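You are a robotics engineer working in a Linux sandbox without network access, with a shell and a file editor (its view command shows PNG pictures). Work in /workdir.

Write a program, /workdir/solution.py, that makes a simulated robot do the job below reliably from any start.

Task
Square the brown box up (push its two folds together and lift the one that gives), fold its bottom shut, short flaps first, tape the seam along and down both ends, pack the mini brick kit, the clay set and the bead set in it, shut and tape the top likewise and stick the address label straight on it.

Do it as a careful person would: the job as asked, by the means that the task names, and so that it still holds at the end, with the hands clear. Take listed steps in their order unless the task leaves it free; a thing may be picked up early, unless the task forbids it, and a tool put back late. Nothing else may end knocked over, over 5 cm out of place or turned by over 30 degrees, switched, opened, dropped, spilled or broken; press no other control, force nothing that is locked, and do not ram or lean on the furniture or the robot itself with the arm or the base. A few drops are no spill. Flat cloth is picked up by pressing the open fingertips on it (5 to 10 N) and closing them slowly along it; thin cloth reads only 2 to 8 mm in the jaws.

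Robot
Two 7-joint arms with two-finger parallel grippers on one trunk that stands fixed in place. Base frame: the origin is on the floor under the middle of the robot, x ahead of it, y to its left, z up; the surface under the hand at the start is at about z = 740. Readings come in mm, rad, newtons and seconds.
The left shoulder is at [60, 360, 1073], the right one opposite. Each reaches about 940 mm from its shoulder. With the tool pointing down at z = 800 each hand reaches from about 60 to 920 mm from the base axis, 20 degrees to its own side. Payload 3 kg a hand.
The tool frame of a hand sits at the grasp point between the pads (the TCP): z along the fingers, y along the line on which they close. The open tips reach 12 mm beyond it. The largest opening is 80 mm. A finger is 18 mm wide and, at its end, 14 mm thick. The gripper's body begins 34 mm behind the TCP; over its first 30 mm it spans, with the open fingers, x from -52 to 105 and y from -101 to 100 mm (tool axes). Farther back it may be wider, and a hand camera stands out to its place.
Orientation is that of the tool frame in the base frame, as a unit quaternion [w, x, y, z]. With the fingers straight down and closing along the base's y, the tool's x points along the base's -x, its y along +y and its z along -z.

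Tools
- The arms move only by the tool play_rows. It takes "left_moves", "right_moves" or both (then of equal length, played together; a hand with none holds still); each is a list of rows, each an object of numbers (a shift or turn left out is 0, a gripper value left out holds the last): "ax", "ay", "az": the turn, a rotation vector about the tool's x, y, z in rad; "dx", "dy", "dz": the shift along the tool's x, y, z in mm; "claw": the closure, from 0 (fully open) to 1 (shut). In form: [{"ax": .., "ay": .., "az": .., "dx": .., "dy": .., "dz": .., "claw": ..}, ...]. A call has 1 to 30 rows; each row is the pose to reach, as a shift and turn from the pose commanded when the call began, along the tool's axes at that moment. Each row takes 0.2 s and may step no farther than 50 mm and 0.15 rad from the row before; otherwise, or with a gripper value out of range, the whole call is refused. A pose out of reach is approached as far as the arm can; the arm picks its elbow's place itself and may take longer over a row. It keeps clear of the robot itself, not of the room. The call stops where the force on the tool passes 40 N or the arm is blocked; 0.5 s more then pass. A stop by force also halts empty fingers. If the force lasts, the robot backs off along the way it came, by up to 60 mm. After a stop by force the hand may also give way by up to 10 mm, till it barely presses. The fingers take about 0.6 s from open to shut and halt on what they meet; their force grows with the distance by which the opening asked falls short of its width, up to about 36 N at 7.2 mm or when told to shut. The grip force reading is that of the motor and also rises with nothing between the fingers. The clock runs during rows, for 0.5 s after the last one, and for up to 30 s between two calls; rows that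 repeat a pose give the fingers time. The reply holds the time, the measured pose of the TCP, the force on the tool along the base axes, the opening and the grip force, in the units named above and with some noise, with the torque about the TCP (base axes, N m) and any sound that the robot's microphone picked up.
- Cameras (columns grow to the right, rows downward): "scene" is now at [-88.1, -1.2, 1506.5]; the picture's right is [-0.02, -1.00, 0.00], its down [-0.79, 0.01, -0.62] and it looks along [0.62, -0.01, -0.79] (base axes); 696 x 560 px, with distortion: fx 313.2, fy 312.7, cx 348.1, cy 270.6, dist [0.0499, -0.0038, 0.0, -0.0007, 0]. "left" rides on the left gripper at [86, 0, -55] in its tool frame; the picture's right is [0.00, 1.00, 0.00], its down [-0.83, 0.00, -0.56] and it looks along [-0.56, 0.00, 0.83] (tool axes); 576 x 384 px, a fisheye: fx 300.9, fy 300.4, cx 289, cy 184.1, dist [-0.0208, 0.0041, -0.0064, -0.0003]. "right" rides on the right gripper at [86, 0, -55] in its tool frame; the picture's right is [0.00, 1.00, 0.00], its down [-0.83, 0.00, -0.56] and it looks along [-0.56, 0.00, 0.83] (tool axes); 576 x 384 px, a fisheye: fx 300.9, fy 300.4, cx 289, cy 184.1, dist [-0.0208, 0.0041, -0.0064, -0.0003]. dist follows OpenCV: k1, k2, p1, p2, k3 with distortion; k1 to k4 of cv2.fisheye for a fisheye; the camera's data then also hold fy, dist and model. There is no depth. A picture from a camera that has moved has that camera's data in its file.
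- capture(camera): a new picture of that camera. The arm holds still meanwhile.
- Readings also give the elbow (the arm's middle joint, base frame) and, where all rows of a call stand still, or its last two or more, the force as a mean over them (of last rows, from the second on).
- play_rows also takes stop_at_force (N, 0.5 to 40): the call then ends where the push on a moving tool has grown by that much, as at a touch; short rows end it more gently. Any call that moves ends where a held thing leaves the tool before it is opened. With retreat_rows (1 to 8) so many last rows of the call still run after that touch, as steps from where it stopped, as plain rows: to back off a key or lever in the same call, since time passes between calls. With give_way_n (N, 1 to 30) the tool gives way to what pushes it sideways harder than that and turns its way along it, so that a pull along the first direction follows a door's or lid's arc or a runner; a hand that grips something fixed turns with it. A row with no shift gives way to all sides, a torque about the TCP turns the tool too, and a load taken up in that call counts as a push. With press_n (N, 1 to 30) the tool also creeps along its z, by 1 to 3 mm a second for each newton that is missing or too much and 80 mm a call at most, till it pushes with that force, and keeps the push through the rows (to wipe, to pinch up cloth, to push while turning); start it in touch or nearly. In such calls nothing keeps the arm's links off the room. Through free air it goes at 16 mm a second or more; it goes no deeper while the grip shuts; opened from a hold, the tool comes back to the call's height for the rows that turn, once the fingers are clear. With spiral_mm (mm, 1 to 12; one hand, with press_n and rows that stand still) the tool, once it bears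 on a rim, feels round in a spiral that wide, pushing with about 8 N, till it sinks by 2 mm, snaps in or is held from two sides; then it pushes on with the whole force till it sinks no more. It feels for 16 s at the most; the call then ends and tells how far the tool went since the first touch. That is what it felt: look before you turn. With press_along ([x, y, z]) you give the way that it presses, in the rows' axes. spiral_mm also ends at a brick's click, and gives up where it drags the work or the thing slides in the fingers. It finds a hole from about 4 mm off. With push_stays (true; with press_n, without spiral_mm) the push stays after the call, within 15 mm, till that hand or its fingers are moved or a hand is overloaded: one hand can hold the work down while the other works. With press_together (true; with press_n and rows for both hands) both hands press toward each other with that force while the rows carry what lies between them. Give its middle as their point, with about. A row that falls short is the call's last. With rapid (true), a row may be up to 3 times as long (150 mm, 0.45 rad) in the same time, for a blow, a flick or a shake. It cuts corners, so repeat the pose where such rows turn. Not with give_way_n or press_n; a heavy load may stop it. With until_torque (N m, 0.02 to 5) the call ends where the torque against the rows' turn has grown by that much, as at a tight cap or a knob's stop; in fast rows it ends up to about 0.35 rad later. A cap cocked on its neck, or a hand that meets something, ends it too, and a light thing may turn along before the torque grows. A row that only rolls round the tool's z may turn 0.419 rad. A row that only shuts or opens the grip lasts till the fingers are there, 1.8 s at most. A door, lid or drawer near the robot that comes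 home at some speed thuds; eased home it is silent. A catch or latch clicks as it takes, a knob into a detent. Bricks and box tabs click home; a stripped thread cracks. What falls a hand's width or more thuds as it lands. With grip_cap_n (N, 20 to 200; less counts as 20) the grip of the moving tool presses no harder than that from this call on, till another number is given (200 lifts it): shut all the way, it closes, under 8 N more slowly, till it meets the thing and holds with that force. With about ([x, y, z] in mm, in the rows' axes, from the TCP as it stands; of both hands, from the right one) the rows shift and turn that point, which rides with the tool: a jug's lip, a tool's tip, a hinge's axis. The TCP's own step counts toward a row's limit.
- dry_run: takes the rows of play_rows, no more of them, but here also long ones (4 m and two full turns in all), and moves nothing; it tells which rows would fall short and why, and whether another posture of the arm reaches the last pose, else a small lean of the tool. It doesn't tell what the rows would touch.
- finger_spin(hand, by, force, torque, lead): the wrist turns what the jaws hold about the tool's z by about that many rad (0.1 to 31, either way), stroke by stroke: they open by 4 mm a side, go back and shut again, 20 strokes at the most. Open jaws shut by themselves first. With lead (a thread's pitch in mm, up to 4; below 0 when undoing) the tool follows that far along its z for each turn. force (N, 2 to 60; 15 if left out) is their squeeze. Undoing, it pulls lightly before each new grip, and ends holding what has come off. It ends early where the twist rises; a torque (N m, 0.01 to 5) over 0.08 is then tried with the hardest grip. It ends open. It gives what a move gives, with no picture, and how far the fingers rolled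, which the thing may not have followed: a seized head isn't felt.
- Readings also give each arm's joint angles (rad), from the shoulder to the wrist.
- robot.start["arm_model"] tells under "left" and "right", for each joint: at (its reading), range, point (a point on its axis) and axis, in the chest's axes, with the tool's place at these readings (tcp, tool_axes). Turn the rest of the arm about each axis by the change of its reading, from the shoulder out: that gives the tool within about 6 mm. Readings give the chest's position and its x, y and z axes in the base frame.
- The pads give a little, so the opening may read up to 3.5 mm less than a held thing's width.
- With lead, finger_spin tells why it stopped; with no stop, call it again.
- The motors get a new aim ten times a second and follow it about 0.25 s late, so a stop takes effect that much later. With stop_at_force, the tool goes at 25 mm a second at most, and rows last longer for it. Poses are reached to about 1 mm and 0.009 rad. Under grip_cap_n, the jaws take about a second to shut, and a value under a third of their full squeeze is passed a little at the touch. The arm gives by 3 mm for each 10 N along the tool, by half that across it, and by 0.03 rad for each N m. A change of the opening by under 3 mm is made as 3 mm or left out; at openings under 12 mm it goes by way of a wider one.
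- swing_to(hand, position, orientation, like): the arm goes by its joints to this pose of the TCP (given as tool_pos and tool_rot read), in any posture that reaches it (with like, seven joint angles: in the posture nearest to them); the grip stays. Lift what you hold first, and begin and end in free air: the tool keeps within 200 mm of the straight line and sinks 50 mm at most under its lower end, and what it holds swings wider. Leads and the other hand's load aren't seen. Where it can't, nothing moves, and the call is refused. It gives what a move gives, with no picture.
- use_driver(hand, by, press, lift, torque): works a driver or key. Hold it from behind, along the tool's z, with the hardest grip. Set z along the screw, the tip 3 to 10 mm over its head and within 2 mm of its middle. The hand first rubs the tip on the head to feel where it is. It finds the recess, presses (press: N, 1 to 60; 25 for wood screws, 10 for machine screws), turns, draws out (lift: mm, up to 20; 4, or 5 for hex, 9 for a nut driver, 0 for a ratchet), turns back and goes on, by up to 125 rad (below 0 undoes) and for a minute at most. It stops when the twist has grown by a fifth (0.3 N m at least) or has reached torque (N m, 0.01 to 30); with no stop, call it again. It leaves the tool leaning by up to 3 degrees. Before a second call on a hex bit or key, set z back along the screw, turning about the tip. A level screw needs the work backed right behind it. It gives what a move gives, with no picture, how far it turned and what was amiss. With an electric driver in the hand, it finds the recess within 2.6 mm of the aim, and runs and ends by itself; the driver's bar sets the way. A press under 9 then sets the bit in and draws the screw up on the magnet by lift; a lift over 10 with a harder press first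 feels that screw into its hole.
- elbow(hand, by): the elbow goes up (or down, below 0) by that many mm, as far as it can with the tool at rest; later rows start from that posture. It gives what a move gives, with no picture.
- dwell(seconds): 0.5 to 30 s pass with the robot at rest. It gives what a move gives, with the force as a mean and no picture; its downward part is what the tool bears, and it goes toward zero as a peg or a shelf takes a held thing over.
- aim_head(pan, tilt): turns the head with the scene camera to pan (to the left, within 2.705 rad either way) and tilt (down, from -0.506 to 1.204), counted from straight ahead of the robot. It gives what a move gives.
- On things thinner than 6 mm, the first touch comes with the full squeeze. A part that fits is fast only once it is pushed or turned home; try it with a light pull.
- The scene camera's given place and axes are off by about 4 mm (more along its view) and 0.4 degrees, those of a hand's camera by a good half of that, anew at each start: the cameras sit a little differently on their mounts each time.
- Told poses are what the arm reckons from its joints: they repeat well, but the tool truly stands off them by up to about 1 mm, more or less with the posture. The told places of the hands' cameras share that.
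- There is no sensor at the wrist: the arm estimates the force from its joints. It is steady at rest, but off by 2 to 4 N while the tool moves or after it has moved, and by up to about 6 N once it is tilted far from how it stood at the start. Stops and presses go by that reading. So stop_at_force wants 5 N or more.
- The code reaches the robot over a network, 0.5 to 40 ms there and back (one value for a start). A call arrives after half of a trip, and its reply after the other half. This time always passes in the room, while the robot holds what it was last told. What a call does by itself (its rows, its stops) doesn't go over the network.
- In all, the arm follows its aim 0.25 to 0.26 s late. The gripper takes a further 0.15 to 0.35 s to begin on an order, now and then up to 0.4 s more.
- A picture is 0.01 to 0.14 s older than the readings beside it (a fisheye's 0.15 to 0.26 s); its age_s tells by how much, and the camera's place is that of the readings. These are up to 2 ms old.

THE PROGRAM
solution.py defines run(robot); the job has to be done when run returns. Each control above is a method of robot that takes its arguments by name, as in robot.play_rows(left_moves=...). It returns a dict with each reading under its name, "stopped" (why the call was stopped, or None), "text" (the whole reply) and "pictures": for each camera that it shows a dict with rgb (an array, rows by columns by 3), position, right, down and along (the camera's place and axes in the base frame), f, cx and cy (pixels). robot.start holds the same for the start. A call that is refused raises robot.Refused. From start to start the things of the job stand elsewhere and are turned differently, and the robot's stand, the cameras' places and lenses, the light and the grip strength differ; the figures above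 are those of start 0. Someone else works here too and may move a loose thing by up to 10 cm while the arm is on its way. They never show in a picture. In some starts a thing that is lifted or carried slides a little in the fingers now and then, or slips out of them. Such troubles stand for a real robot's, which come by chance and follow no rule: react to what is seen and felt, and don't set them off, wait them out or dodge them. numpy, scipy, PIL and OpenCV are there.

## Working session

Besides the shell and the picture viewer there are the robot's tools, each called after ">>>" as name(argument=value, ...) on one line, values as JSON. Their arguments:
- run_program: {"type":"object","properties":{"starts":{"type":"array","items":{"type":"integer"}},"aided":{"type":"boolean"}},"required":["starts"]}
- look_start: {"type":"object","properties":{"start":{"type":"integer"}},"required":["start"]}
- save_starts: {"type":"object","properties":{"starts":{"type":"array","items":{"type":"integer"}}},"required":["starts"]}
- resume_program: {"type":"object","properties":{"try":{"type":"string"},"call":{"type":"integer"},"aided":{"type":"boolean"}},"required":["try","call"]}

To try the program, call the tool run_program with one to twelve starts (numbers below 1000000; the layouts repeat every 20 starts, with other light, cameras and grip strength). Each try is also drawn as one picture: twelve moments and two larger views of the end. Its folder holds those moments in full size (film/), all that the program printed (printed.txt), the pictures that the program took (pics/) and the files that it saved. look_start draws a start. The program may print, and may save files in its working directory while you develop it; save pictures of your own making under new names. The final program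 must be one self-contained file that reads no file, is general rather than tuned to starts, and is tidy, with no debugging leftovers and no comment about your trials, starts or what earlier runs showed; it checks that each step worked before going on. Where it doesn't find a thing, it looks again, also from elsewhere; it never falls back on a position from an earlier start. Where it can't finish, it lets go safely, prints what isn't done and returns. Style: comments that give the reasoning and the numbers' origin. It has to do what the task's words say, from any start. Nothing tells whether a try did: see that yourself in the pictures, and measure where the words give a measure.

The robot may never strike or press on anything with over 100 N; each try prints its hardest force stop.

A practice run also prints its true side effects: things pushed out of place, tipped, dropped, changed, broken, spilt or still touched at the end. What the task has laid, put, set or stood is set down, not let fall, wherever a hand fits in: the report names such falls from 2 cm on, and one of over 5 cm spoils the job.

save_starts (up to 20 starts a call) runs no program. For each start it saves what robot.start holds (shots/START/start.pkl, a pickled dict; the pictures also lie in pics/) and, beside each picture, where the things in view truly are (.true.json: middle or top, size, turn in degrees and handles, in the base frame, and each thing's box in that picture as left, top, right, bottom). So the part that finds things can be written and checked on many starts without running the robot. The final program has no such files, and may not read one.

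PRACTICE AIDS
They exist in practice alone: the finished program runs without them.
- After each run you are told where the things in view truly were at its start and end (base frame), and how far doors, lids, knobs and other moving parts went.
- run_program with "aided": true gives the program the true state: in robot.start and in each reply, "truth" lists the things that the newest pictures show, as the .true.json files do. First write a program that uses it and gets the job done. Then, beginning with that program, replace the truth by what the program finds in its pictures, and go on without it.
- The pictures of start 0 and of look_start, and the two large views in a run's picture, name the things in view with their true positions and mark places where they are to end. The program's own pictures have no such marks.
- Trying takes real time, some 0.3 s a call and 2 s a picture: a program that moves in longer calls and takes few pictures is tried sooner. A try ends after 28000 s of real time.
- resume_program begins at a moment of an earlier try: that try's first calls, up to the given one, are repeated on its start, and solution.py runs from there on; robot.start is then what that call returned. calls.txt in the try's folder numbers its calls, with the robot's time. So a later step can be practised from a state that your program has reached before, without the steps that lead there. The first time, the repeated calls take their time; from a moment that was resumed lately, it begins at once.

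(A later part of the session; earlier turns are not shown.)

```bash
cd /workdir; cat src/3_vision* src/4_things*
```

```text
# ---------------------------------------------------------------------------------- seeing
# Hue, saturation and brightness ranges after dividing the picture by the table's grey.  The
# saturation bounds lie half-way between a thing's own and the table's, which puts outlines right.
COLOURS = {
    "brown": ((20, 44), (0.26, 0.60), (0.25, 9)),
    "green": ((85, 160), (0.22, 1), (0.2, 9)),
    "blue": ((185, 225), (0.16, 1), (0.35, 9)),
    "purple": ((250, 325), (0.16, 1), (0.25, 9)),
    "red": ((-16, 14), (0.45, 1), (0.3, 9)),
    "black": ((-20, 340), (0, 0.4), (0, 0.52)),
    "white": ((-20, 340), (0, 0.22), (1.28, 9)),
}


class View:
    """A picture redrawn as a pinhole camera's, so that straight edges are straight."""

    FOCAL, WIDTH, HEIGHT = 300.0, 840, 560

    def __init__(self, pic, balls, cast=None):
        self.eye = np.array(pic["position"], float)
        self.axes = np.array([pic["right"], pic["down"], pic["along"]], float)
        x, y = np.meshgrid((np.arange(self.WIDTH) - self.WIDTH / 2) / self.FOCAL,
                           (np.arange(self.HEIGHT) - self.HEIGHT / 2) / self.FOCAL)
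        column, row = self.distort(pic, x, y)
        rgb = cv2.remap(cv2.GaussianBlur(pic["rgb"].astype(np.float32), (0, 0), 0.6), column, row,
                        cv2.INTER_LINEAR)
        rows, columns = pic["rgb"].shape[:2]
        self.valid = (column > 1) & (column < columns - 2) & (row > 1) & (row < rows - 2)
        rays = (np.dstack([x, y, np.ones_like(x)]) @ self.axes).astype(np.float32)
        rays /= np.linalg.norm(rays, axis=2, keepdims=True)
        for centre, radius in balls:  # what the robot hides tells nothing
            distance = norm(centre - self.eye)
            if distance > radius:
                toward = unit(centre - self.eye).astype(np.float32)
                self.valid &= rays @ toward < math.sqrt(1 - (radius / distance) ** 2)
        ground = self.eye + rays * ((TABLE - self.eye[2]) / np.minimum(rays[..., 2:], -1e-3))
        self.near = (np.abs(ground[..., 0] - 560) < 400) & (np.abs(ground[..., 1] + 160) < 620)
        middle = self.valid & (np.abs(ground[..., 0] - 530) < 230) & (np.abs(ground[..., 1] + 150) < 400)
        self.grey = self.table_grey(rgb[middle][::7] + 1, cast)
        self.hsv = cv2.cvtColor((rgb / self.grey).astype(np.float32), cv2.COLOR_RGB2HSV)
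        self.hsv[..., 0] -= 360 * (self.hsv[..., 0] > 340)

    @staticmethod
    def distort(pic, x, y):
        k, r = pic["dist"], np.hypot(x, y) + 1e-9
        if pic["model"] == "fisheye":
            t = np.arctan(r)
            scale = t * np.polyval([k[3], k[2], k[1], k[0], 1], t * t) / r
            x, y = x * scale, y * scale
        else:
            scale = np.polyval([k[4], k[1], k[0], 1], r * r)
            x, y = (x * scale + 2 * k[2] * x * y + k[3] * (r * r + 2 * x * x),
                    y * scale + 2 * k[3] * x * y + k[2] * (r * r + 2 * y * y))
        return (pic["f"] * x + pic["cx"]).astype(np.float32), (pic["fy"] * y + pic["cy"]).astype(np.float32)

    @staticmethod
    def table_grey(samples, cast):
        """The table's colour: the median of the nearly grey samples.  A known cast is kept."""
        tint = np.log(samples / (1.0 if cast is None else cast))
        grey = samples[np.ptp(tint, axis=1) < (0.33 if cast is None else 0.15)]
        if len(grey) < 300:
            return vec(125, 120, 110) if cast is None else cast
        level = np.median(grey, 0)
        return level if cast is None else cast * level.sum() / cast.sum()

    def pixels(self, points):
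        d = (points - self.eye) @ self.axes.T
        return d[..., :2] / np.maximum(d[..., 2:], 15) * self.FOCAL + (self.WIDTH / 2, self.HEIGHT / 2)

    def at_height(self, pixels, z):
        rays = np.c_[(pixels - (self.WIDTH / 2, self.HEIGHT / 2)) / self.FOCAL, np.ones(len(pixels))] @ self.axes
        return self.eye + rays * (z - self.eye[2]) / np.minimum(rays[:, 2:], -1e-3)

    def mask(self, colour):
        low, high = np.array(COLOURS[colour], float).T
        return cv2.inRange(self.hsv, low, high) // 255 * self.valid.astype(np.uint8)

    def silhouette(self, parts):
        image = np.zeros(self.valid.shape, np.uint8)
        for part in parts:
            hull = cv2.convexHull(np.round(self.pixels(part) * 16).astype(np.int32))
            cv2.fillConvexPoly(image, hull, 1, shift=4)
        return image

    def blobs(self, mask, bridge):
        """The outlines of the patches of a mask that lie over the work table, the largest first."""
        mask = cv2.morphologyEx(mask * self.near, cv2.MORPH_OPEN, np.ones((2, 2), np.uint8), anchor=(0, 0))
        mask = cv2.morphologyEx(mask, cv2.MORPH_CLOSE, np.ones((bridge, bridge), np.uint8))
        found = cv2.findContours(mask, cv2.RETR_EXTERNAL, cv2.CHAIN_APPROX_SIMPLE)[0]
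        return sorted((c for c in found if cv2.contourArea(c) > 25), key=cv2.contourArea, reverse=True)


def sample(image, pixels):
    pixels = pixels.astype(np.float32)
    return cv2.remap(image.astype(np.float32), pixels[..., 0], pixels[..., 1], cv2.INTER_LINEAR)


def outline(view, parts):
    """Points on the outline of a set of convex parts: their weights on the corners, and outward normals."""
    weights, normals, first = [], [], 0
    count = sum(len(part) for part in parts)
    for part in parts:
        pixels = view.pixels(part)
        depth = np.maximum((part - view.eye) @ view.axes[2], 15)
        hull = cv2.convexHull(pixels.astype(np.float32), returnPoints=False)[:, 0]
        for a, b in zip(hull, np.roll(hull, -1)):
            edge = pixels[b] - pixels[a]
            n = min(60, round(norm(edge) / 4))
            if n and min(depth[a], depth[b]) > 15:
                share = (np.arange(n) + 0.5) / n
                w = np.zeros((n, count))
                w[:, first + a], w[:, first + b] = 1 - share, share
                weights.append(w)
                normals += [unit((edge[1], -edge[0]))] * n
        first += len(part)
    if not weights:
        return np.zeros((0, count)), np.zeros((0, 2))
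    weights, normals = np.vstack(weights), np.array(normals)
    pixels = view.pixels(weights @ np.vstack(parts))
    beyond = (pixels + 2.5 * normals)[None]
    free = (sample(view.silhouette(parts), beyond)[0] < 0.1) & (sample(view.valid, beyond)[0] > 0.9)
    return weights[free], normals[free]


def fit(views, masks, shape, guess, spread, reaches=(24, 16, 10, 6, 4, 4)):
    """Moves the parameters of shape(x) (convex parts) till its outline lies on the masks' edges.

    Across each point of the outline the mask is summed over a short line, which tells how far off the
    edge is.  `spread` is how far each parameter may plausibly be from the guess.  Gives the
    parameters, the share of the visible outline that lies on an edge, and their uncertainty.
    """
    guess, spread = np.array(guess, float), np.array(spread, float)
    x = guess.copy()
    for reach in reaches:
        parts = shape(x)
        corners = np.vstack(parts)
        nudged = [np.vstack(shape(x + 0.1 * step)) for step in np.eye(len(x))]
        gram, pull = np.diag(spread ** -2), (guess - x) / spread ** 2
        seen = agreed = 0
        for view, mask in zip(views, masks):
            weights, normals = outline(view, parts)
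            if not len(weights):
                continue
            pixels = view.pixels(weights @ corners)
            line = pixels[:, None] + normals[:, None] * np.arange(-reach, reach + 1)[:, None]
            profile, clear = sample(mask, line), sample(view.valid, line).min(1) > 0.9
            offset = profile.sum(1) - reach - 0.5
            edge = clear & (profile[:, 0] > 0.5) & (profile[:, -1] < 0.5)
            slope = np.column_stack([((view.pixels(weights @ c) - pixels) * normals).sum(1) for c in nudged]) * 10
            trust = 0.1 * edge / (1 + (offset / (0.3 * reach)) ** 2)  # neighbours err together: 3 px each
            gram += slope.T @ (slope * trust[:, None])
            pull += slope.T @ (offset * trust)
            seen += clear.sum()
            agreed += (edge & (np.abs(offset) < 2.5)).sum()
        x += np.linalg.solve(gram, pull)
    return x, agreed / (seen + 10), np.sqrt(np.diag(np.linalg.inv(gram)))


# ---------------------------------------------------------------------------------- the things
SETS = {"brick kit": ("green", 170, 56, 40), "clay set": ("blue", 150, 52, 40), "bead set": ("purple", 130, 40, 34)}
LABEL_LENGTH, LABEL_WIDTH, FEEDER_HEIGHT = 114, 76, 75

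# The tape gun lies on its side, x from the handle to the roller.
GUN_RED = [brick((-153, -25), (-26, -9), (14, 46)), drum(34, 7.5, 36, (54, 55))]
GUN_BODY = [brick((-153, -20), (-28, -6), (0, 47)), drum(34, 7.5, 55, (0, 58)), brick((60, 154), (-63, -15), (0, 56))]
GUN_GRIP, GUN_ROLLER, ROLLER_RADIUS = vec(-45, -17, 29), vec(141.5, -50.5, 29), 12

# The box: half its outer length, width and height, the board, and the flaps' length.
HALF_LONG, HALF_WIDE, HALF_HIGH, BOARD, FLAP = 123.5, 88.5, 52.75, 3.5, 86
SHORT_HINGE, LONG_HINGE = 47, 51  # heights of the flaps' creases over the box's middle
FLAT_LONG, FLAT_WIDE = 205, 137   # half the outline of the box as it comes
FLAT_ANGLE = 2.2                  # and the angle between its walls then


class Thing:
    """Something that lies on the table: `shape` is what shows in its colour, `body` what is in the way."""

    def __init__(self, name, colour, shape, body=None):
        self.name, self.colour, self.shape, self.body = name, colour, shape, body or shape
        self.place = None

    def masks(self, views, place):
        """Its colour in each view.  Print leaves holes in that, so a one-piece thing's patch is filled out."""
        masks = []
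        for view in views:
            mask = view.mask(self.colour)
            if len(self.shape) == 1:
                expected = view.silhouette(placed(self.shape, place))
                size = 2 * round(math.sqrt(expected.sum()) / 8) + 3
                count, patches = cv2.connectedComponents(mask * cv2.dilate(expected, np.ones((size, size))))
                inside = np.bincount(patches[expected > 0], minlength=count)
                whole = np.bincount(patches.ravel(), minlength=count)
                own = ((inside > 0.4 * whole) & (whole > 0.01 * expected.sum()) & (np.arange(count) > 0))[patches]
                mask = np.zeros_like(mask)
                if own.any():
                    cv2.fillConvexPoly(mask, cv2.convexHull(cv2.findNonZero(own.astype(np.uint8))), 1)
            masks.append(mask)
        return masks

    def guesses(self, views):
        """Places where a patch of its colour has about its size."""
        part = self.shape[0]
        size, middle = np.ptp(part, axis=0), part.mean(0)
        for view in views:
            for blob in view.blobs(view.mask(self.colour), 5)[:5]:
                ground = view.at_height(blob[:, 0].astype(float), TABLE + middle[2])
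                centre, sides, angle = cv2.minAreaRect(ground[:, :2].astype(np.float32))
                along = angle + 90 * (sides[1] > sides[0])
                if 0.55 * size[0] < max(sides) < size[0] + size[2] + 45 and min(sides) < size[1] + size[2] + 45:
                    for yaw in (along, along + 180)[:len(self.shape)]:
                        yield (*(centre - (turn(Z, yaw) @ middle)[:2]), yaw)

    def find(self, views):
        """Looks where it was last seen, and else everywhere.  Tells whether it was found."""
        best, tried = (0.45, None), []
        for guess in itertools.chain([] if self.place is None else [self.place], self.guesses(views)):
            if any(norm(np.subtract(guess, other)) < 12 for other in tried):
                continue
            tried.append(guess)
            place = guess
            for reaches in ((14, 10, 6), (6, 4, 4)):
                place, match, doubt = fit(views, self.masks(views, place), lambda x: placed(self.shape, x),
                                          place, (25, 25, 20), reaches)
            if match > best[0] and doubt.max() < 6:
                best = (match, place)
            if best[0] > 0.8:
                break
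        if best[1] is not None:
            self.place = best[1]
        return best[1] is not None


def set_of(name):
    colour, length, width, height = SETS[name]
    return Thing(name, colour, [brick((-length / 2, length / 2), (-width / 2, width / 2), (0, height))])


class Label(Thing):
    """The address label on its feeder; x points from the feeder's back to the label's free end."""

    def __init__(self):
        sheet = brick((-LABEL_LENGTH / 2, LABEL_LENGTH / 2), (-LABEL_WIDTH / 2, LABEL_WIDTH / 2),
                      (FEEDER_HEIGHT - 0.2, FEEDER_HEIGHT))
        super().__init__("address label", "white", [sheet], [brick((-86, 57), (-60, 60), (0, FEEDER_HEIGHT + 1))])

    def guesses(self, views):
        """Only white that lies on black is the label; its free end faces the robot."""
        for x, y, yaw in super().guesses(views):
            place = (x, y, 180 + wrap(yaw, 180))
            frame = [brick((-80, 25), (-55, 55), (FEEDER_HEIGHT,))]
            for view in views:
                rim = view.silhouette(placed(frame, place)) * view.valid * (1 - view.silhouette(placed(self.shape, place)))
                if (rim * view.mask("black")).sum() > 0.3 * rim.sum() > 0:
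                    yield place
                    break


class Leaflet(Thing):
    """An A3 board that leans back by 27 degrees; its place is the middle of its foot."""

    def __init__(self):
        board = np.array([(up * sind(27) + t, y, up * cosd(27)) for up in (0, 297) for y in (-210, 210) for t in (0, 2)])
        steps = [brick((z * math.tan(math.radians(27)), 195), (-210, 210), (0, z + 15)) for z in range(0, 260, 15)]
        super().__init__("leaflet", "white", [board], steps)

    def guesses(self, views):
        for view in views:
            for blob in view.blobs(view.mask("white"), 7)[:4]:
                ground = view.at_height(blob[:, 0].astype(float), TABLE)
                foot = ground[ground[:, 0] < ground[:, 0].min() + 110]
                if 620 < foot[:, 0].min() and 250 < np.ptp(foot[:, 1]) < 520:
                    yield foot[:, 0].min() + 20, (foot[:, 1].min() + foot[:, 1].max()) / 2, 0.0


def table_edge(view):
    """The table's near edge, where the picture turns from dark to light: a point on it and its inward normal."""
    light = (view.hsv[..., 2] > 0.68) * 2.0 - 1
    along = np.arange(-450, 451, 10.0)[:, None]
    best = (-np.inf, None, None)
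    for yaw, x in itertools.product(range(-25, 26), range(150, 450, 4)):
        inward, point = heading(yaw), vec(x, -150, TABLE)
        line = point + along * np.cross(Z, inward)
        sides = view.pixels(np.stack([line + inward * d for d in (5, 20, 45, -5, -12, -20)])).astype(int)
        rows, columns = sides[..., 1].clip(0, view.HEIGHT - 1), sides[..., 0].clip(0, view.WIDTH - 1)
        level = light[rows, columns] * view.valid[rows, columns].all(0)
        contrast = level[:3].sum() - level[3:].sum()
        if contrast > best[0]:
            best = (contrast, point, inward)
    return best[1:]


class Box:
    """The squared box.  `u` is its long axis (to the left), `v` the level one across it (away from the robot).

    `tilt` is its turn about u: 0 upright, 90 lying with the top flaps away from the robot, 180 on its
    top flaps.  `flaps` holds how far each flap is folded in: bottom then top, of each the short ones
    (+u, -u) and the long ones (+v, -v when upright).
    """

    def __init__(self, place, tilt, flaps=(0,) * 8, skew=0.0):
        self.place, self.tilt, self.flaps, self.skew = np.array(place, float), tilt, np.array(flaps, float), skew
        self.u = heading(place[2])
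        self.v = np.cross(self.u, Z)
        height = {0: HALF_HIGH, 90: HALF_WIDE, 180: LONG_HINGE + FLAP - 1}[tilt]
        self.centre = vec(place[0], place[1], TABLE + height)
        self.top = self.centre + Z * HALF_HIGH
        self.axes = turn(self.u, tilt) @ np.column_stack([self.v, self.u, Z])
        self.upper = slice(0, 4) if tilt == 180 else slice(4, 8)  # the flaps that point up

    def moved(self, place, tilt=None):
        return Box(place, self.tilt if tilt is None else tilt, self.flaps, self.skew)

    def parts(self):
        """The walls as one block, and the flaps."""
        parts = [brick((-HALF_WIDE, HALF_WIDE), (-HALF_LONG, HALF_LONG), (-50.5, 50.5))]
        sides = ((Y, HALF_LONG, SHORT_HINGE, 82), (-Y, HALF_LONG, SHORT_HINGE, 82),
                 (X, HALF_WIDE, LONG_HINGE, 120), (-X, HALF_WIDE, LONG_HINGE, 120))
        for angle, (up, (out, reach, hinge, half)) in zip(self.flaps, itertools.product((-Z, Z), sides)):
            along = up * cosd(angle) - out * sind(angle)
            side = np.cross(out, up)
            board = brick((0, FLAP), (-half, half), (-BOARD / 2, BOARD / 2))
            parts.append(out * (reach - BOARD / 2) + up * hinge + board @ [along, side, np.cross(along, side)])
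        shear = np.eye(3) + np.outer(Y, X) * math.tan(math.radians(self.skew))
        return [self.centre + part @ (self.axes @ shear).T for part in parts]

    def refit(self, views, spread=8.0, loose=4.0):
        """The box as the views show it, and how well it matches.  `loose` is the doubt in the flaps' angles."""
        def box(x):
            return Box(x[:3], self.tilt, x[4:], x[3])

        masks = [cv2.morphologyEx(view.mask("brown"), cv2.MORPH_CLOSE, np.ones((3, 3), np.uint8)) for view in views]
        x, match, doubt = fit(views, masks, lambda x: box(x).parts(), np.r_[self.place, self.skew, self.flaps],
                              np.r_[spread, spread, spread / 2, 2.0, np.broadcast_to(loose, 8)])
        return box(x), match * (doubt[:3].max() < 3)


class Obstacles:
    """Upright blocks that stand on the table, and the table itself."""

    def __init__(self, things):
        rows = [(*thing.place, *part.min(0), *part.max(0), part.shape[0] > 8) for thing in things for part in thing.body]
        rows = np.array(rows, float).reshape(-1, 10)
        self.origin, self.cos, self.sin = rows[:, :2], np.cos(np.radians(rows[:, 2])), np.sin(np.radians(rows[:, 2]))
        self.middle, self.half = (rows[:, 3:6] + rows[:, 6:9]) / 2, (rows[:, 6:9] - rows[:, 3:6]) / 2
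        self.rounding = rows[:, 9] * self.half[:, 0]  # a drum is a block rounded by its radius

    def room(self, points):
        """The least distance from the points to any block; below 0 inside one."""
        dx, dy = (points[:, None, k] - self.origin[:, k] for k in (0, 1))
        x = np.abs(dx * self.cos + dy * self.sin - self.middle[:, 0]) - self.half[:, 0] + self.rounding
        y = np.abs(dy * self.cos - dx * self.sin - self.middle[:, 1]) - self.half[:, 1] + self.rounding
        side = np.hypot(np.maximum(x, 0), np.maximum(y, 0)) + np.minimum(np.maximum(x, y), 0) - self.rounding
        over = points[:, None, 2] - TABLE - self.middle[:, 2] - self.half[:, 2]
        return float(np.min(np.hypot(np.maximum(side, 0), np.maximum(over, 0)) + np.minimum(np.maximum(side, over), 0),
                            initial=500))


def swept(poses, points):
    """Where the points of a hand come along a path."""
    return np.vstack([p + points @ R.T for p, R in subdivide({"hand": poses}, 25, 0.2)["hand"]])


def edge_points(parts, spacing=30):
    """Points along the edges of blocks with eight corners."""
    pairs = [(a, a | bit) for a in range(8) for bit in (1, 2, 4) if not a & bit]
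    return np.vstack([np.linspace(part[a], part[b], 2 + int(norm(part[b] - part[a]) / spacing))
                      for part in parts for a, b in pairs])
```

```bash
cd /workdir; cat src/5_paths*
```

```text
# ---------------------------------------------------------------------------------- the paths
# Each function gives poses, most of them for both hands as {hand: [pose, ...]}.  The planner checks
# the very poses that are played later.
TOE, HEEL = vec(-9, 0, 12), vec(9, 0, 12)  # the fingertips' edges away from the camera and on its side
SIDES = {"left": 1, "right": -1}           # the left hand takes the box's +u end and its near side
HOME = {"left": (vec(490, 120, 1120), lean(X, -20)), "right": (vec(500, -440, 1120), lean(X, -20))}
OPEN_ANGLE = 78                            # any farther, and the rising wall would meet the left gripper's body


def both(poses):
    """From a list of {hand: pose} to {hand: list of poses}."""
    return {hand: [pose[hand] for pose in poses] for hand in poses[0]}


def alone(hand, path):
    """Paths for one hand at work and the other out of its way."""
    return {other: path if other == hand else [HOME[other]] * len(path) for other in HANDS}


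def folds(place, angle=FLAT_ANGLE, squeeze=0.0, height=0.0):
    """Fingers at the two folds of the flat box at `place`, as it opens to a parallelogram of `angle`.

    A push on a board's outer corner holds the box shut, one on the crease opens it.  So the left
    fingers lean forward and put their edge on the crease, 3.5 mm over the table, and the right ones
    lean back, off the lower corner.  The right fold rises straight up and the left one is pushed under
    it, so that the hands and the box keep to the patch of table that the flat box covered.  Meanwhile
    it is held just off the table, on which it would wedge.
    """
    u = heading(place[2])
    height += np.interp(angle, (7, 14, 45, OPEN_ANGLE), (0, 4, 4, 0))
    left = vec(place[0], place[1], TABLE + height) + u * (FLAT_LONG - min(170 * (1 - cosd(angle)), 130) - squeeze / 2)
    tip = float(np.interp(angle, (35, 70), (8, 28)))  # keeps the gripper's body off the rising wall
    back, below = (float(np.interp(angle, (10, 45, OPEN_ANGLE), values)) for values in ((10, 0, 0), (7, 7, 12)))
    span = 240 + 170 * cosd(angle) + 2 * BOARD * sind(angle) + 10 * sind(back) - squeeze
    return {"left": put(left + Z * (0.7 + 18 * sind(tip)), lean(-u, tip), TOE),
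            "right": put(left - u * span + Z * (BOARD + 170 * sind(angle) - below), lean(u, -back), TOE)}


def on_flat(place, height):
    """Both hands' fingertips over the flat box's walls, to slide it by."""
    u = heading(place[2])
    return {hand: put(vec(place[0], place[1], TABLE + 10 + height) + s * u * 110, lean(-s * u), 12 * Z)
            for hand, s in SIDES.items()}


def opening_up(place):
    """The hands' whole way from over the flat box till it is square."""
    return both([folds(place, squeeze=-16, height=height) for height in (110, 0)] + [folds(place, angle) for angle in range(18, OPEN_ANGLE + 1, 15)])


def opened(place):
    """Where `folds` leaves the box."""
    centre = vec(place[0], place[1], 0) + heading(place[2]) * (FLAT_LONG - 130 - HALF_LONG)
    return Box((centre[0], centre[1], place[2]), 90)


def overfold(box):
    """The right hand's body rides on the top corner and shears the lying box over to 135 degrees."""
    foot = vec(box.place[0], box.place[1], TABLE) - box.u * (HALF_LONG - BOARD)
    track = [(-13 - 170 * cosd(angle), 170 * sind(angle) - 31, 0) for angle in (OPEN_ANGLE, 84)]
    track += [(2.5 * tip - 13, np.interp(tip, (0, 25, 40), (139, 135, 126)), tip) for tip in range(0, 41, 5)]
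    return [(foot + box.u * along + Z * up, lean(box.u, -tip)) for along, up, tip in track]


class Carry:
    """The box between the fingertips of both hands, on its way from one place and tilt to another.

    The hands lean in by 43 degrees, the least that keeps their bodies off the end walls, and roll with
    the box about its long axis.  `spot` is the point of the end wall that they hold (across, along the
    tube): as high as it can be at both ends of the way, which keeps the hands above the other things.
    """

    SPOTS = {(90, 180): (-35, -15), (180, 90): (-35, -15), (90, 0): (-45, 26)}
    CLAW = 0.62
    LIFT = TABLE + 255  # turning, the flaps' corners sweep a circle of 163 mm, which has to pass over the feeder

    def __init__(self, box, goal, roll):
        self.box, self.goal, self.roll = box, goal, roll
        self.spot = self.SPOTS[box.tilt, goal.tilt]

    def hands(self, share, gap, rise=0.0, height=None):
        """Both hands when that share of the way is done, `gap` off the walls."""
        centre = self.box.centre + (self.goal.centre - self.box.centre) * share
        centre[2] = (centre[2] if height is None else height) + rise
        u = heading(self.box.place[2] + (self.goal.place[2] - self.box.place[2]) * share)
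        tilt = (self.goal.tilt - self.box.tilt) * share
        point = centre + turn(u, self.box.tilt + tilt) @ (np.cross(u, Z) * self.spot[0] + Z * self.spot[1])
        return {hand: put(point + s * u * (HALF_LONG + gap), turn(u, self.roll + tilt) @ lean(-s * u, 43), TOE)
                for hand, s in SIDES.items()}

    def arrive(self):
        return [self.hands(0, 45, 110), self.hands(0, 16, 25), self.hands(0, 8)]

    def travel(self, gap):
        return [self.hands(share, gap, height=self.LIFT) for share in np.linspace(0, 1, 7)] + [self.hands(1, gap, 12)]

    def leave(self):
        return [self.hands(1, 12), self.hands(1, 18, 25), self.hands(1, 45, 110)]

    def whole(self):
        return both(self.arrive() + self.travel(0) + self.leave())


def pinch_flap(box, hand, end, height=0.0):
    """A hand astride the upper edge of its own long flap of the upright box, the camera toward one end."""
    return (box.centre - SIDES[hand] * box.v * (HALF_WIDE - BOARD / 2) + Z * (LONG_HINGE + FLAP - 10 + height),
            lean(end * box.u))


def on_flap(angle, radius, thickness=BOARD / 2):
    """(inward, up) from a flap's crease to a point on its outer face, when it is folded in by `angle`."""
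    return radius * sind(angle) - thickness * cosd(angle), radius * cosd(angle) + thickness * sind(angle)


def short_flaps(box, track):
    """Open hands, upright, whose inner fingers follow a track (inward, up) from the short flaps' creases."""
    crease = box.centre + Z * SHORT_HINGE
    return [{hand: put(crease + s * box.u * (HALF_LONG - BOARD / 2 - inward) + Z * up, lean(box.v), vec(0, -s * 54, 12))
             for hand, s in SIDES.items()} for inward, up in track]


def far_flap(box, track):
    """The right hand, whose fingertips follow a track (inward, up) from the far long flap's crease.

    It leans away more and more, which leaves the left hand room to come down on the seam.
    """
    crease = box.centre + Z * LONG_HINGE + box.v * (HALF_WIDE - BOARD / 2) - box.u * 55
    return [put(crease - box.v * inward + Z * up, lean(-box.v, np.interp(inward, (-30, 30), (30, 42))), TOE)
            for inward, up in track]


# Fingertips go round with a flap instead of sliding on it: rubber on card grips too well to slide under load.
SHORT_TRACK = [(-20, 125), (-9, 55), (8, 54), (22, 46), (33, 30), (37, 12), (37, 0), (35, -12)]
DEEP_TRACK = [(33, -24), (30, -30), (26, -33), (22, -35)]  # on to 170 degrees: a crease gives back 42 % of its fold
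LONG_TRACK = [(-45, 115), (-9, 58), (10, 56), (28, 45), (42, 25), (46, 9)]
# A splayed flap is taken from below: the fingertips come in so low that they miss its edge, then rise under it.
SCOOP_TRACK = [(-110, 110), (-102, -24), (-73, -24)] + [on_flap(angle, radius) for angle, radius in (
    (-92, 73), (-74, 73), (-56, 73), (-38, 72), (-20, 68), (-2, 62))] + LONG_TRACK[2:]


def splay(box):
    """Both hands bend the long flaps outward from inside, and then rise off them.

    They begin leaning, which keeps the wrists apart, and end upright, which keeps the cameras off the flaps.
    """
    track = [(-60, 170, 16), (14, 115, 16), (10, 48, 16)]
    track += [(*on_flap(-angle, 46, -2), max(0, 16 - angle / 3)) for angle in (10, 30, 50, 70, 90, 110, 130, 145)]
    crease = box.centre + Z * LONG_HINGE
    return [{hand: put(crease - s * box.v * (HALF_WIDE - BOARD / 2 - inward) + Z * up, lean(s * box.v, tip), HEEL)
             for hand, s in SIDES.items()} for inward, up, tip in track + [(-34, -24, 0), (-40, -5, 0), (-40, 60, 0)]]


def over_short_flaps(box, height):
    """The open left hand with a finger on the end of each short flap, leaning away from the far side."""
    return put(box.centre + Z * (SHORT_HINGE + height) - box.v * 42, lean(box.v, 20), TOE)


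def near_flap(box, angle, press=0.0):
    """The open left hand with one finger on the near long flap and one past its edge, as the flap stands at `angle`.

    When the flap is down, the second finger lies on the far flap, so one hand holds both.  The hand
    leans to the near side by 38 degrees, under the right arm that will reach across for the taping.
    """
    crease = box.centre + Z * (LONG_HINGE - press) - box.v * (HALF_WIDE - BOARD / 2) - box.u * 52
    across, normal = box.v * sind(angle) + Z * cosd(angle), Z * sind(angle) - box.v * cosd(angle)
    y = box.u * cosd(20) + across * sind(20)
    z = lean(box.v * cosd(20) - box.u * sind(20), 38)[:, 2]
    z = unit(z - y * (y @ z))
    x = np.cross(y, z)
    radius = np.interp(angle, (-108, -30, 0, 45, 90), (96, 86, 80, 84, 93))  # the first finger stays 12 mm inside the edge
    return put(crease + across * radius + normal * (BOARD / 2 + 9 * abs(x @ normal)), np.column_stack([x, y, z]), 12 * Z)


def near_way(box):
    """The left hand's way to the near flap, standing or splayed, and round with it till it is nearly down."""
    if box.tilt == 180:
        poses = [near_flap(box, angle) for angle in (-8, 12, 34, 52, 52, 64, 75, 85)]
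        return [shifted(poses[0], Z * 50 - box.v * 25)] + poses
    poses = [near_flap(box, angle) for angle in (-108, *range(-90, 76, 15), 85)]
    return [shifted(poses[0], Z * 135 - box.v * 35), shifted(poses[0], -box.v * 30)] + poses


def far_way(box):
    """Both hands while the right one folds the far flap.

    The empty box would slide away, so the left hand folds the near flap half-way meanwhile.  On the
    packed one it holds the short flaps down instead.
    """
    if box.tilt == 180:
        return {"left": near_way(box)[:len(LONG_TRACK)], "right": far_flap(box, LONG_TRACK)}
    right = far_flap(box, SCOOP_TRACK[:1] + SCOOP_TRACK)
    return {"left": [over_short_flaps(box, 55)] + [over_short_flaps(box, 0)] * (len(right) - 1), "right": right}


def beside_seam(box, height):
    """The left hand on the near flap, clear of the 60 mm wide gun that runs along the seam."""
    return put(box.top - box.v * 58 + box.u * 10 + Z * height, lean(box.v, 45), HEEL)


def gun_pose(box, grasp, along, up, pitch):
    """The hand that holds the gun with its roller's axis `along` the seam (from the middle) and `up` from the top.

    The gun runs from the +u end to the -u end.  `pitch` is the angle between its handle and that way;
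    `grasp` is the pose of the hand in the gun's axes.
    """
    x, y = box.u * cosd(pitch) - Z * sind(pitch), box.u * sind(pitch) + Z * cosd(pitch)
    R = np.column_stack([x, y, np.cross(x, y)])
    return box.top - box.u * along + Z * up + R @ (grasp[0] - GUN_ROLLER), R @ grasp[1]


PLAIN_GRASP = (GUN_GRIP, lean(X))


def grasp_at(place, grasp):
    """A pose given in a thing's axes, when that thing lies at `place`."""
    R = turn(Z, place[2])
    return vec(place[0], place[1], TABLE) + R @ grasp[0], R @ grasp[1]


def set_grasps(thing):
    """A set is held across its middle by its top 11 mm, with the camera toward one end or the other."""
    return [(Z * (thing.shape[0][:, 2].max() + 1), lean(end * X)) for end in (1, -1)]


def into_box(box, name, end, height):
    """The hand that holds a set `height` over the place where it lets go.

    The gripper's body is wider than the box, so the two big sets are lowered till it meets the rim.
    They go side by side, with the hand rolled by 7 degrees so that the body's inner end dips into the
    box.  The small one goes across on top, between the ends of the short flaps, with the body inside.
    """
    if name == "bead set":
        return vec(*box.place[:2], TABLE + 82 + height), lean(end * box.v)
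    side = -1 if name == "brick kit" else 1
    return box.top + box.v * side * 28 + Z * (height - 42), turn(box.u, -7 * side) @ lean(end * box.u)


def taping(box, gun, lead=()):
    """Both hands till the tape is cut, roughly.

    The left one follows `lead` and holds the flaps; the right one fetches the gun from its place and runs
    it up the first end, along the seam and down the other end, while the left one makes way.
    """
    take = grasp_at(gun, PLAIN_GRASP)
    run = [gun_pose(box, PLAIN_GRASP, *stop) for stop in (
        (-185, 110, 90), (-165, -55, 92), (-135, -55, 92), (-135, 0, 90), (-96, 12, 68), (-96, 12, 68), (123, 12, 40),
        (135, -10, 25), (135, -58, 25), (145, -58, 55), (180, 80, 55))]
    right = [raised(take, 1100)] * (len(lead) + 1) + [take, raised(take, run[0][0][2])] + run
    return {"left": [*lead] + [near_flap(box, 90)] * 8 + [beside_seam(box, 0)] * 6, "right": right}
```

```bash
cd /workdir; cat src/6_rig* src/7_plan*
```

```text
# ---------------------------------------------------------------------------------- the robot
class Stopped(Trouble):
    """The robot ended a move early."""


class Rig:
    """The robot, commanded in poses of the base frame."""

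    TRAVEL = 1130  # hands cross the table and change posture this high, 110 mm over the standing box

    def __init__(self, robot):
        self.robot, self.reply = robot, robot.start
        self.arms = {hand: Arm(robot.start, hand) for hand in HANDS}
        self.aim = {hand: self.pose(hand) for hand in HANDS}
        self.first = {hand: self.joints(hand)[0] for hand in HANDS}
        self.casts = {}   # each camera's picture of the table's grey
        self.sounds = ""

    def call(self, control, **arguments):
        self.reply = getattr(self.robot, control)(**arguments)
        self.sounds += "".join(line for line in self.reply["text"].splitlines() if line.startswith("heard"))
        return self.reply

    def pose(self, hand):
        w, x, y, z = self.reply[hand + "_tool_rot"]
        return np.array(self.reply[hand + "_tool_pos"]), Rotation.from_quat([x, y, z, w]).as_matrix()

    def joints(self, hand):
        return np.array([self.reply[hand + "_joint angles"]])

    def force(self, hand):
        return np.array(self.reply[hand + "_ft_force"])

    def opening(self, hand):
        return self.reply[hand + "_grip_width"]

    def move(self, paths, pace=45, claw=None):
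        """Plays {hand: [pose, ...]} at no more than `pace` mm a row (0.2 s).  `claw` may differ by hand."""
        claws = claw if isinstance(claw, dict) else dict.fromkeys(HANDS, claw)
        rows = subdivide({hand: [self.aim[hand], *path] for hand, path in paths.items()}, pace, 0.14)
        for first in range(1, max(map(len, rows.values())), 30):
            moves = {}
            for hand in rows:
                (origin, axes), claw = self.aim[hand], claws[hand]
                moves[hand + "_moves"] = [
                    dict(zip(("dx", "dy", "dz", "ax", "ay", "az", "claw"),
                             map(float, [*axes.T @ (p - origin), *rotvec(axes.T @ R), *[claw] * (claw is not None)])))
                    for p, R in rows[hand][first:first + 30]]
                self.aim[hand] = rows[hand][first:first + 30][-1]
            reply = self.call("play_rows", **moves)
            if reply["stopped"] or "out of reach" in reply["text"]:
                for hand in HANDS if reply["stopped"] else rows:
                    self.aim[hand] = self.pose(hand)
                raise Stopped(reply["stopped"] or "a pose was out of reach")

    def go(self, poses, pace=45, claw=None):
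        self.move({hand: [pose] for hand, pose in poses.items()}, pace, claw)

    def grip(self, hand, claw):
        self.move({hand: [self.aim[hand]] * 2}, claw=claw)

    def feel(self, poses, push, goal, depths):
        """Goes to poses(depth), depth by depth, till push() has grown by `goal`.  Gives that depth, or None."""
        before = push()
        for depth in depths:
            self.go(poses(depth))
            if push() - before >= goal:
                return depth
        return None

    # ------------------------------------------------------------------------------ postures
    def choices(self, paths, entering=(), staying=()):
        """Ways to play paths side by side, the best first: (ease, {hand: posture to swing to beforehand, or None}).

        A hand that is `entering` comes to its path from above, as it stands or after a swing.  One that
        is `staying` goes on from where it is.  Any other is taken to be free to choose its posture later.
        """
        steps = subdivide({hand: [self.aim[hand] if hand in staying else raised(path[0], self.TRAVEL), *path]
                           for hand, path in paths.items()}, 40, 0.14)
        lead = subdivide({hand: [self.aim[hand], steps[hand][0]] for hand in entering}, 40, 0.14)
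        count, waiting = max(map(len, steps.values())), max(map(len, lead.values()), default=0)
        eases, postures, balls = {}, {}, {}
        for hand, arm in self.arms.items():
            now = self.joints(hand)
            ease, starts, trail = vec(0.5), [None], np.tile(now, (count, 1, 1))
            if hand in staying:
                ease, trail = arm.follow(now, steps[hand])
            elif hand in entering:
                lead_ease, way = arm.follow(now, lead[hand])
                starts = np.vstack([way[-1], arm.postures(steps[hand][0])])
                ease, trail = arm.follow(starts, steps[hand])
                ease[0] = min(ease[0], lead_ease[0])
                # A swing takes time and is less foreseeable, so it has to be clearly better.
                ease[1:] -= np.clip(ease[1:], 0, 0.5) * (0.4 + 0.03 * np.abs(starts[1:] - now).sum(1))
                starts = [None, *starts[1:]]
            elif hand in paths:
                starts = arm.postures(steps[hand][0])
                if not len(starts):
                    return []
                ease, trail = arm.follow(starts, steps[hand])
            trail = np.concatenate([np.tile(now, (waiting, len(ease), 1)), trail])
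            if hand in entering:
                trail[:waiting, 0] = way[:, 0]
            centres, radii = arm.balls(trail[::2].reshape(-1, 7))
            centres = centres.reshape(-1, len(ease), len(radii), 3)
            if (entering or staying) and hand in paths.keys() - {*entering, *staying}:  # till then, it stands where it is
                centres = np.concatenate([centres, np.broadcast_to(arm.balls(now)[0], centres.shape)], 2)
                radii = np.tile(radii, 2)
            eases[hand], postures[hand], balls[hand] = ease, starts, (centres, radii)
        # The robot stops by itself where these balls come within 30 mm of each other.
        apart = (gaps(balls["left"], balls["right"]) - 30) / 100 if entering or len(paths) == 2 else 0.5
        score = np.minimum(np.minimum.outer(eases["left"], eases["right"]), apart)
        score += 1e-3 * np.add.outer(eases["left"], eases["right"])
        order = np.dstack(np.unravel_index(np.argsort(-score, axis=None), score.shape))[0]
        return [(score[i, j], {"left": postures["left"][i], "right": postures["right"][j]}) for i, j in order]

    def swing(self, hand, pose, posture):
        x, y, z, w = map(float, Rotation.from_matrix(pose[1]).as_quat())
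        reply = self.call("swing_to", hand=hand, position=pose[0].tolist(), orientation=[w, x, y, z],
                          like=posture.tolist())
        self.aim[hand] = self.pose(hand) if reply["stopped"] else pose
        if reply["stopped"]:
            raise Stopped(reply["stopped"])

    def enter(self, paths, claw=None, hands=HANDS, staying=()):
        """Brings the hands over the starts of their paths, in postures from which these can be played."""
        above = {hand: raised(paths[hand][0], self.TRAVEL) for hand in hands if hand in paths}
        if any(self.aim[hand][0][2] < self.TRAVEL - 1 for hand in above):
            self.go({hand: raised(self.aim[hand], self.TRAVEL) for hand in above})
        refused = []
        for attempt in range(8):
            ease, swings = next(((ease, swings) for ease, postures in self.choices(paths, above, staying)
                                 for swings in [{hand: postures[hand] for hand in above if postures[hand] is not None}]
                                 if all(np.abs(q - bad).max() > 0.3 for q in swings.values() for bad in refused)), (-1, {}))
            try:
                if attempt == 0 and ease < 0 or attempt == 3:
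                    self.untangle(above)
                    refused = []
                elif ease > -0.15:
                    if len(swings) < len(above):
                        self.go({hand: pose for hand, pose in above.items() if hand not in swings}, claw=claw)
                    for hand, posture in swings.items():
                        refused.append(posture)
                        self.swing(hand, above[hand], posture)
                        refused.pop()
                    if swings and claw is not None:
                        self.go(above, claw=claw)
                    return
            except (Stopped, self.robot.Refused):
                continue
        raise Trouble("the arms find no posture for the next step")

    def untangle(self, hands):
        """Swings the hands out to their own sides, with the elbows up as the robot started."""
        for hand in hands:
            self.swing(hand, (vec(470, SIDES[hand] * 330 - 100, self.TRAVEL), lean(X)), self.first[hand])

    # ------------------------------------------------------------------------------ cameras
    def look(self, *cameras):
        """New views.  The robot's own parts are masked out of them."""
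        views = []
        for camera in cameras:
            picture = self.robot.capture(camera=camera)["pictures"][camera]
            balls = [(vec(60, y, 780), 110) for y in (360, -360)]  # the arms' feet
            for hand, arm in self.arms.items():
                if hand != camera:
                    centres, radii = arm.balls(self.joints(hand))
                    balls += zip(centres[0], radii + 14)
                (tcp, R), half = self.pose(hand), self.opening(hand) / 2
                balls += [(tcp + R @ (0, side * (half + y), z), radius) for side in (1, -1)
                          for y, z, radius in ((7, 4, 17), (13, -12, 19), (17, -27, 21))]
                balls += [(tcp + R @ (0, y, -63), 40) for y in range(-90, 91, 20)]
            views.append(View(picture, balls, self.casts.get(camera)))
            self.casts.setdefault(camera, views[-1].grey)
        return views


# ---------------------------------------------------------------------------------- the plan
def sweep(paths, opening=60):
    """The points that the hands pass through on {hand: [pose, ...]}, as far as they are low enough to meet anything."""
    points = np.vstack([swept(path, hand_points(opening)) for path in paths.values()])
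    return points[points[:, 2] < TABLE + 285]


class Planner:
    """Chooses where on the table each stage is done, by the room there and by what the arms can do."""

    ROOM = 5      # the least distance planned from anything; the cameras err by 2 to 3 mm
    EASY = 0.12   # rad from the joints' limits that is good enough

    def __init__(self, rig, edge, gun, fixed, loose):
        self.rig, self.edge, self.gun, self.fixed, self.loose = rig, edge, gun, fixed, loose

    def inside(self, point):
        """How far a point lies in from the table's near edge."""
        return (vec(point[0], point[1], TABLE) - self.edge[0]) @ self.edge[1]

    def ease(self, *stages):
        """The ease of the hardest of these paths; the rest are not played once one is hopeless."""
        worst = 0.5
        for paths in stages:
            worst = min(worst, max((ease for ease, _ in self.rig.choices(paths)), default=-1))
            if worst < 0:
                break
        return worst

    def pick(self, options, points, stages, tries=14):
        """The first option that has room and is easy, else the easiest.  Those with sets in the way come later."""
        fixed, loose = Obstacles(self.fixed), Obstacles(self.loose)
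        roomy = []
        for rank, option in enumerate(options):
            swept_points = points(option)
            if swept_points[:, 2].min() > TABLE - 3 and fixed.room(swept_points) > self.ROOM:
                roomy.append((rank + 40 * (loose.room(swept_points) < self.ROOM), rank, option))
                if len(roomy) >= 2 * tries:
                    break
        best = (0.0, None)
        for *_, option in sorted(roomy)[:tries]:
            best = max(best, (self.ease(*stages(option)), option), key=lambda pair: pair[0])
            if best[0] >= self.EASY:
                break
        if best[1] is None:
            raise Trouble("there is no place on the table where the arms can do the next step")
        return best[1]

    @staticmethod
    def flat_points(place):
        box = opened(place)
        sheet = placed([brick((-FLAT_LONG, FLAT_LONG), (-FLAT_WIDE, FLAT_WIDE), (5, 9))], place)
        return np.vstack([sweep(opening_up(place), 48), sweep({"right": overfold(box)}, 48), edge_points(sheet),
                          sweep(both(Carry(box, box.moved(box.place, 180), -20).arrive()), 30)])

    def flat_place(self, place):
        """Where the box can be squared: where it lies, or the shortest slide away."""
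        shifts = sorted(itertools.product(range(-60, 61, 15), range(-75, 76, 15), (0, -8, 8, -16, 16)),
                        key=lambda s: math.hypot(s[0], s[1], 3 * s[2]))
        fixed, sheet = Obstacles(self.fixed), brick((-FLAT_LONG - 28, FLAT_LONG + 28), (-FLAT_WIDE, FLAT_WIDE), (5, 9))
        places = [place + shift for shift in shifts if self.inside(place + shift) > 95]
        places = [p for p in places if p is places[0] or fixed.room(edge_points(placed([sheet], p), 60)) > 0]
        return self.pick(places, self.flat_points, lambda p: [opening_up(p), {"right": overfold(opened(p))}])

    def work_stages(self, box):
        """The hands' paths for shutting and taping a box where it stands."""
        stages = [taping(box, self.gun.place, near_way(box)), far_way(box), both(short_flaps(box, SHORT_TRACK))]
        return stages + [both(splay(box))] * (box.tilt == 0)

    def work_points(self, box):
        tape, *others = self.work_stages(box)
        splayed = Box(box.place, box.tilt, [0] * 6 + [-90 * (box.tilt == 0)] * 2).parts()
        return np.vstack([sweep({"left": tape["left"], "right": tape["right"][-11:]}), *map(sweep, others),
                          edge_points(splayed[:1] + splayed[5:])])

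    @staticmethod
    def carry_points(carry):
        goal = edge_points(carry.goal.parts())
        return np.vstack([sweep(carry.whole(), 30), goal[goal[:, 2] > TABLE]])

    def places(self, best, xs, ys, yaws):
        """Places on a grid, the nearest to `best` first; the box's seam has to be well over the table."""
        grid = [vec(*place) for place in itertools.product(xs, ys, yaws) if self.inside(place) > 88]
        return sorted(grid, key=lambda place: norm((place - best) * (1, 0.5, 3)))

    def work_places(self):
        """The right arm gets its wrist round the gun only near the robot, with the box turned toward it."""
        places = self.places((430, -190, 68), range(400, 521, 15), range(-310, -69, 30), (52, 60, 68, 76))
        return sorted(places, key=lambda place: norm((place - (430, -190, 68 - max(0, place[0] - 430) / 4)) * (1, 0.5, 5)))

    def to_bottom_work(self, box):
        """The carry that stands the lying box on its top flaps, where its bottom can be shut and taped."""
        def points(carry):
            return np.vstack([self.carry_points(carry), self.work_points(carry.goal), sweep(both(back(carry).arrive()), 30)])

        def back(carry):
            return Carry(carry.goal, carry.goal.moved(carry.goal.place, 90), 65)

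        return self.pick((Carry(box, box.moved(place, 180), roll) for place in self.work_places() for roll in (-25, -10)), points,
                         lambda carry: [both(back(carry).arrive()), carry.whole(), *self.work_stages(carry.goal)])

    def to_side(self, box):
        """The carry that lays it down again, squarely before the robot, where the next grip is easy."""
        def onward(carry):
            return Carry(carry.goal, carry.goal.moved(carry.goal.place, 0), 65)

        places = self.places((490, -170, 90), range(440, 581, 20), range(-290, -49, 30), (80, 90, 100))
        return self.pick((Carry(box, box.moved(place, 90), 65) for place in places if self.inside(place) > 115),
                         lambda carry: np.vstack([self.carry_points(carry), self.carry_points(onward(carry))]),
                         lambda carry: [carry.whole(), onward(carry).whole()])

    def to_upright(self, box):
        places = [box.place] + self.places(box.place, range(440, 581, 20), range(-290, -49, 30), (80, 90, 100))
        return self.pick((Carry(box, box.moved(place, 0), roll) for place in places for roll in (65, 75)),
                         self.carry_points, lambda carry: [carry.whole()])

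    def top_work(self, box):
        """Where the upright box can be packed, shut and taped."""
        return self.pick((box.moved(place) for place in self.work_places()), self.work_points, self.work_stages)

    def aside(self, thing, points):
        """The nearest place for a set that is clear of the points, with room for the fingers beside it."""
        others = Obstacles([other for other in self.fixed + self.loose if other is not thing])
        leftmost = max(other.place[1] for other in self.fixed + self.loose) + 40  # the table is known to reach so far
        spare = Thing(thing.name, thing.colour, thing.shape)
        for shift in sorted(itertools.product(range(-240, 241, 20), range(-240, 241, 20), (0, -30, 30, -60, 60, 90)), key=norm):
            spare.place = thing.place + shift
            block = edge_points(placed(thing.shape, spare.place), 15)
            if min(map(self.inside, block)) > 0 and spare.place[1] < leftmost and others.room(block) > 12 \
                    and Obstacles([spare]).room(points) > 18 \
                    and any(others.room(swept([grasp_at(spare.place, grasp)], hand_points(76))) > 5 for grasp in set_grasps(thing)):
                return spare.place
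        raise Trouble(f"there is no room to set the {thing.name} aside")
```

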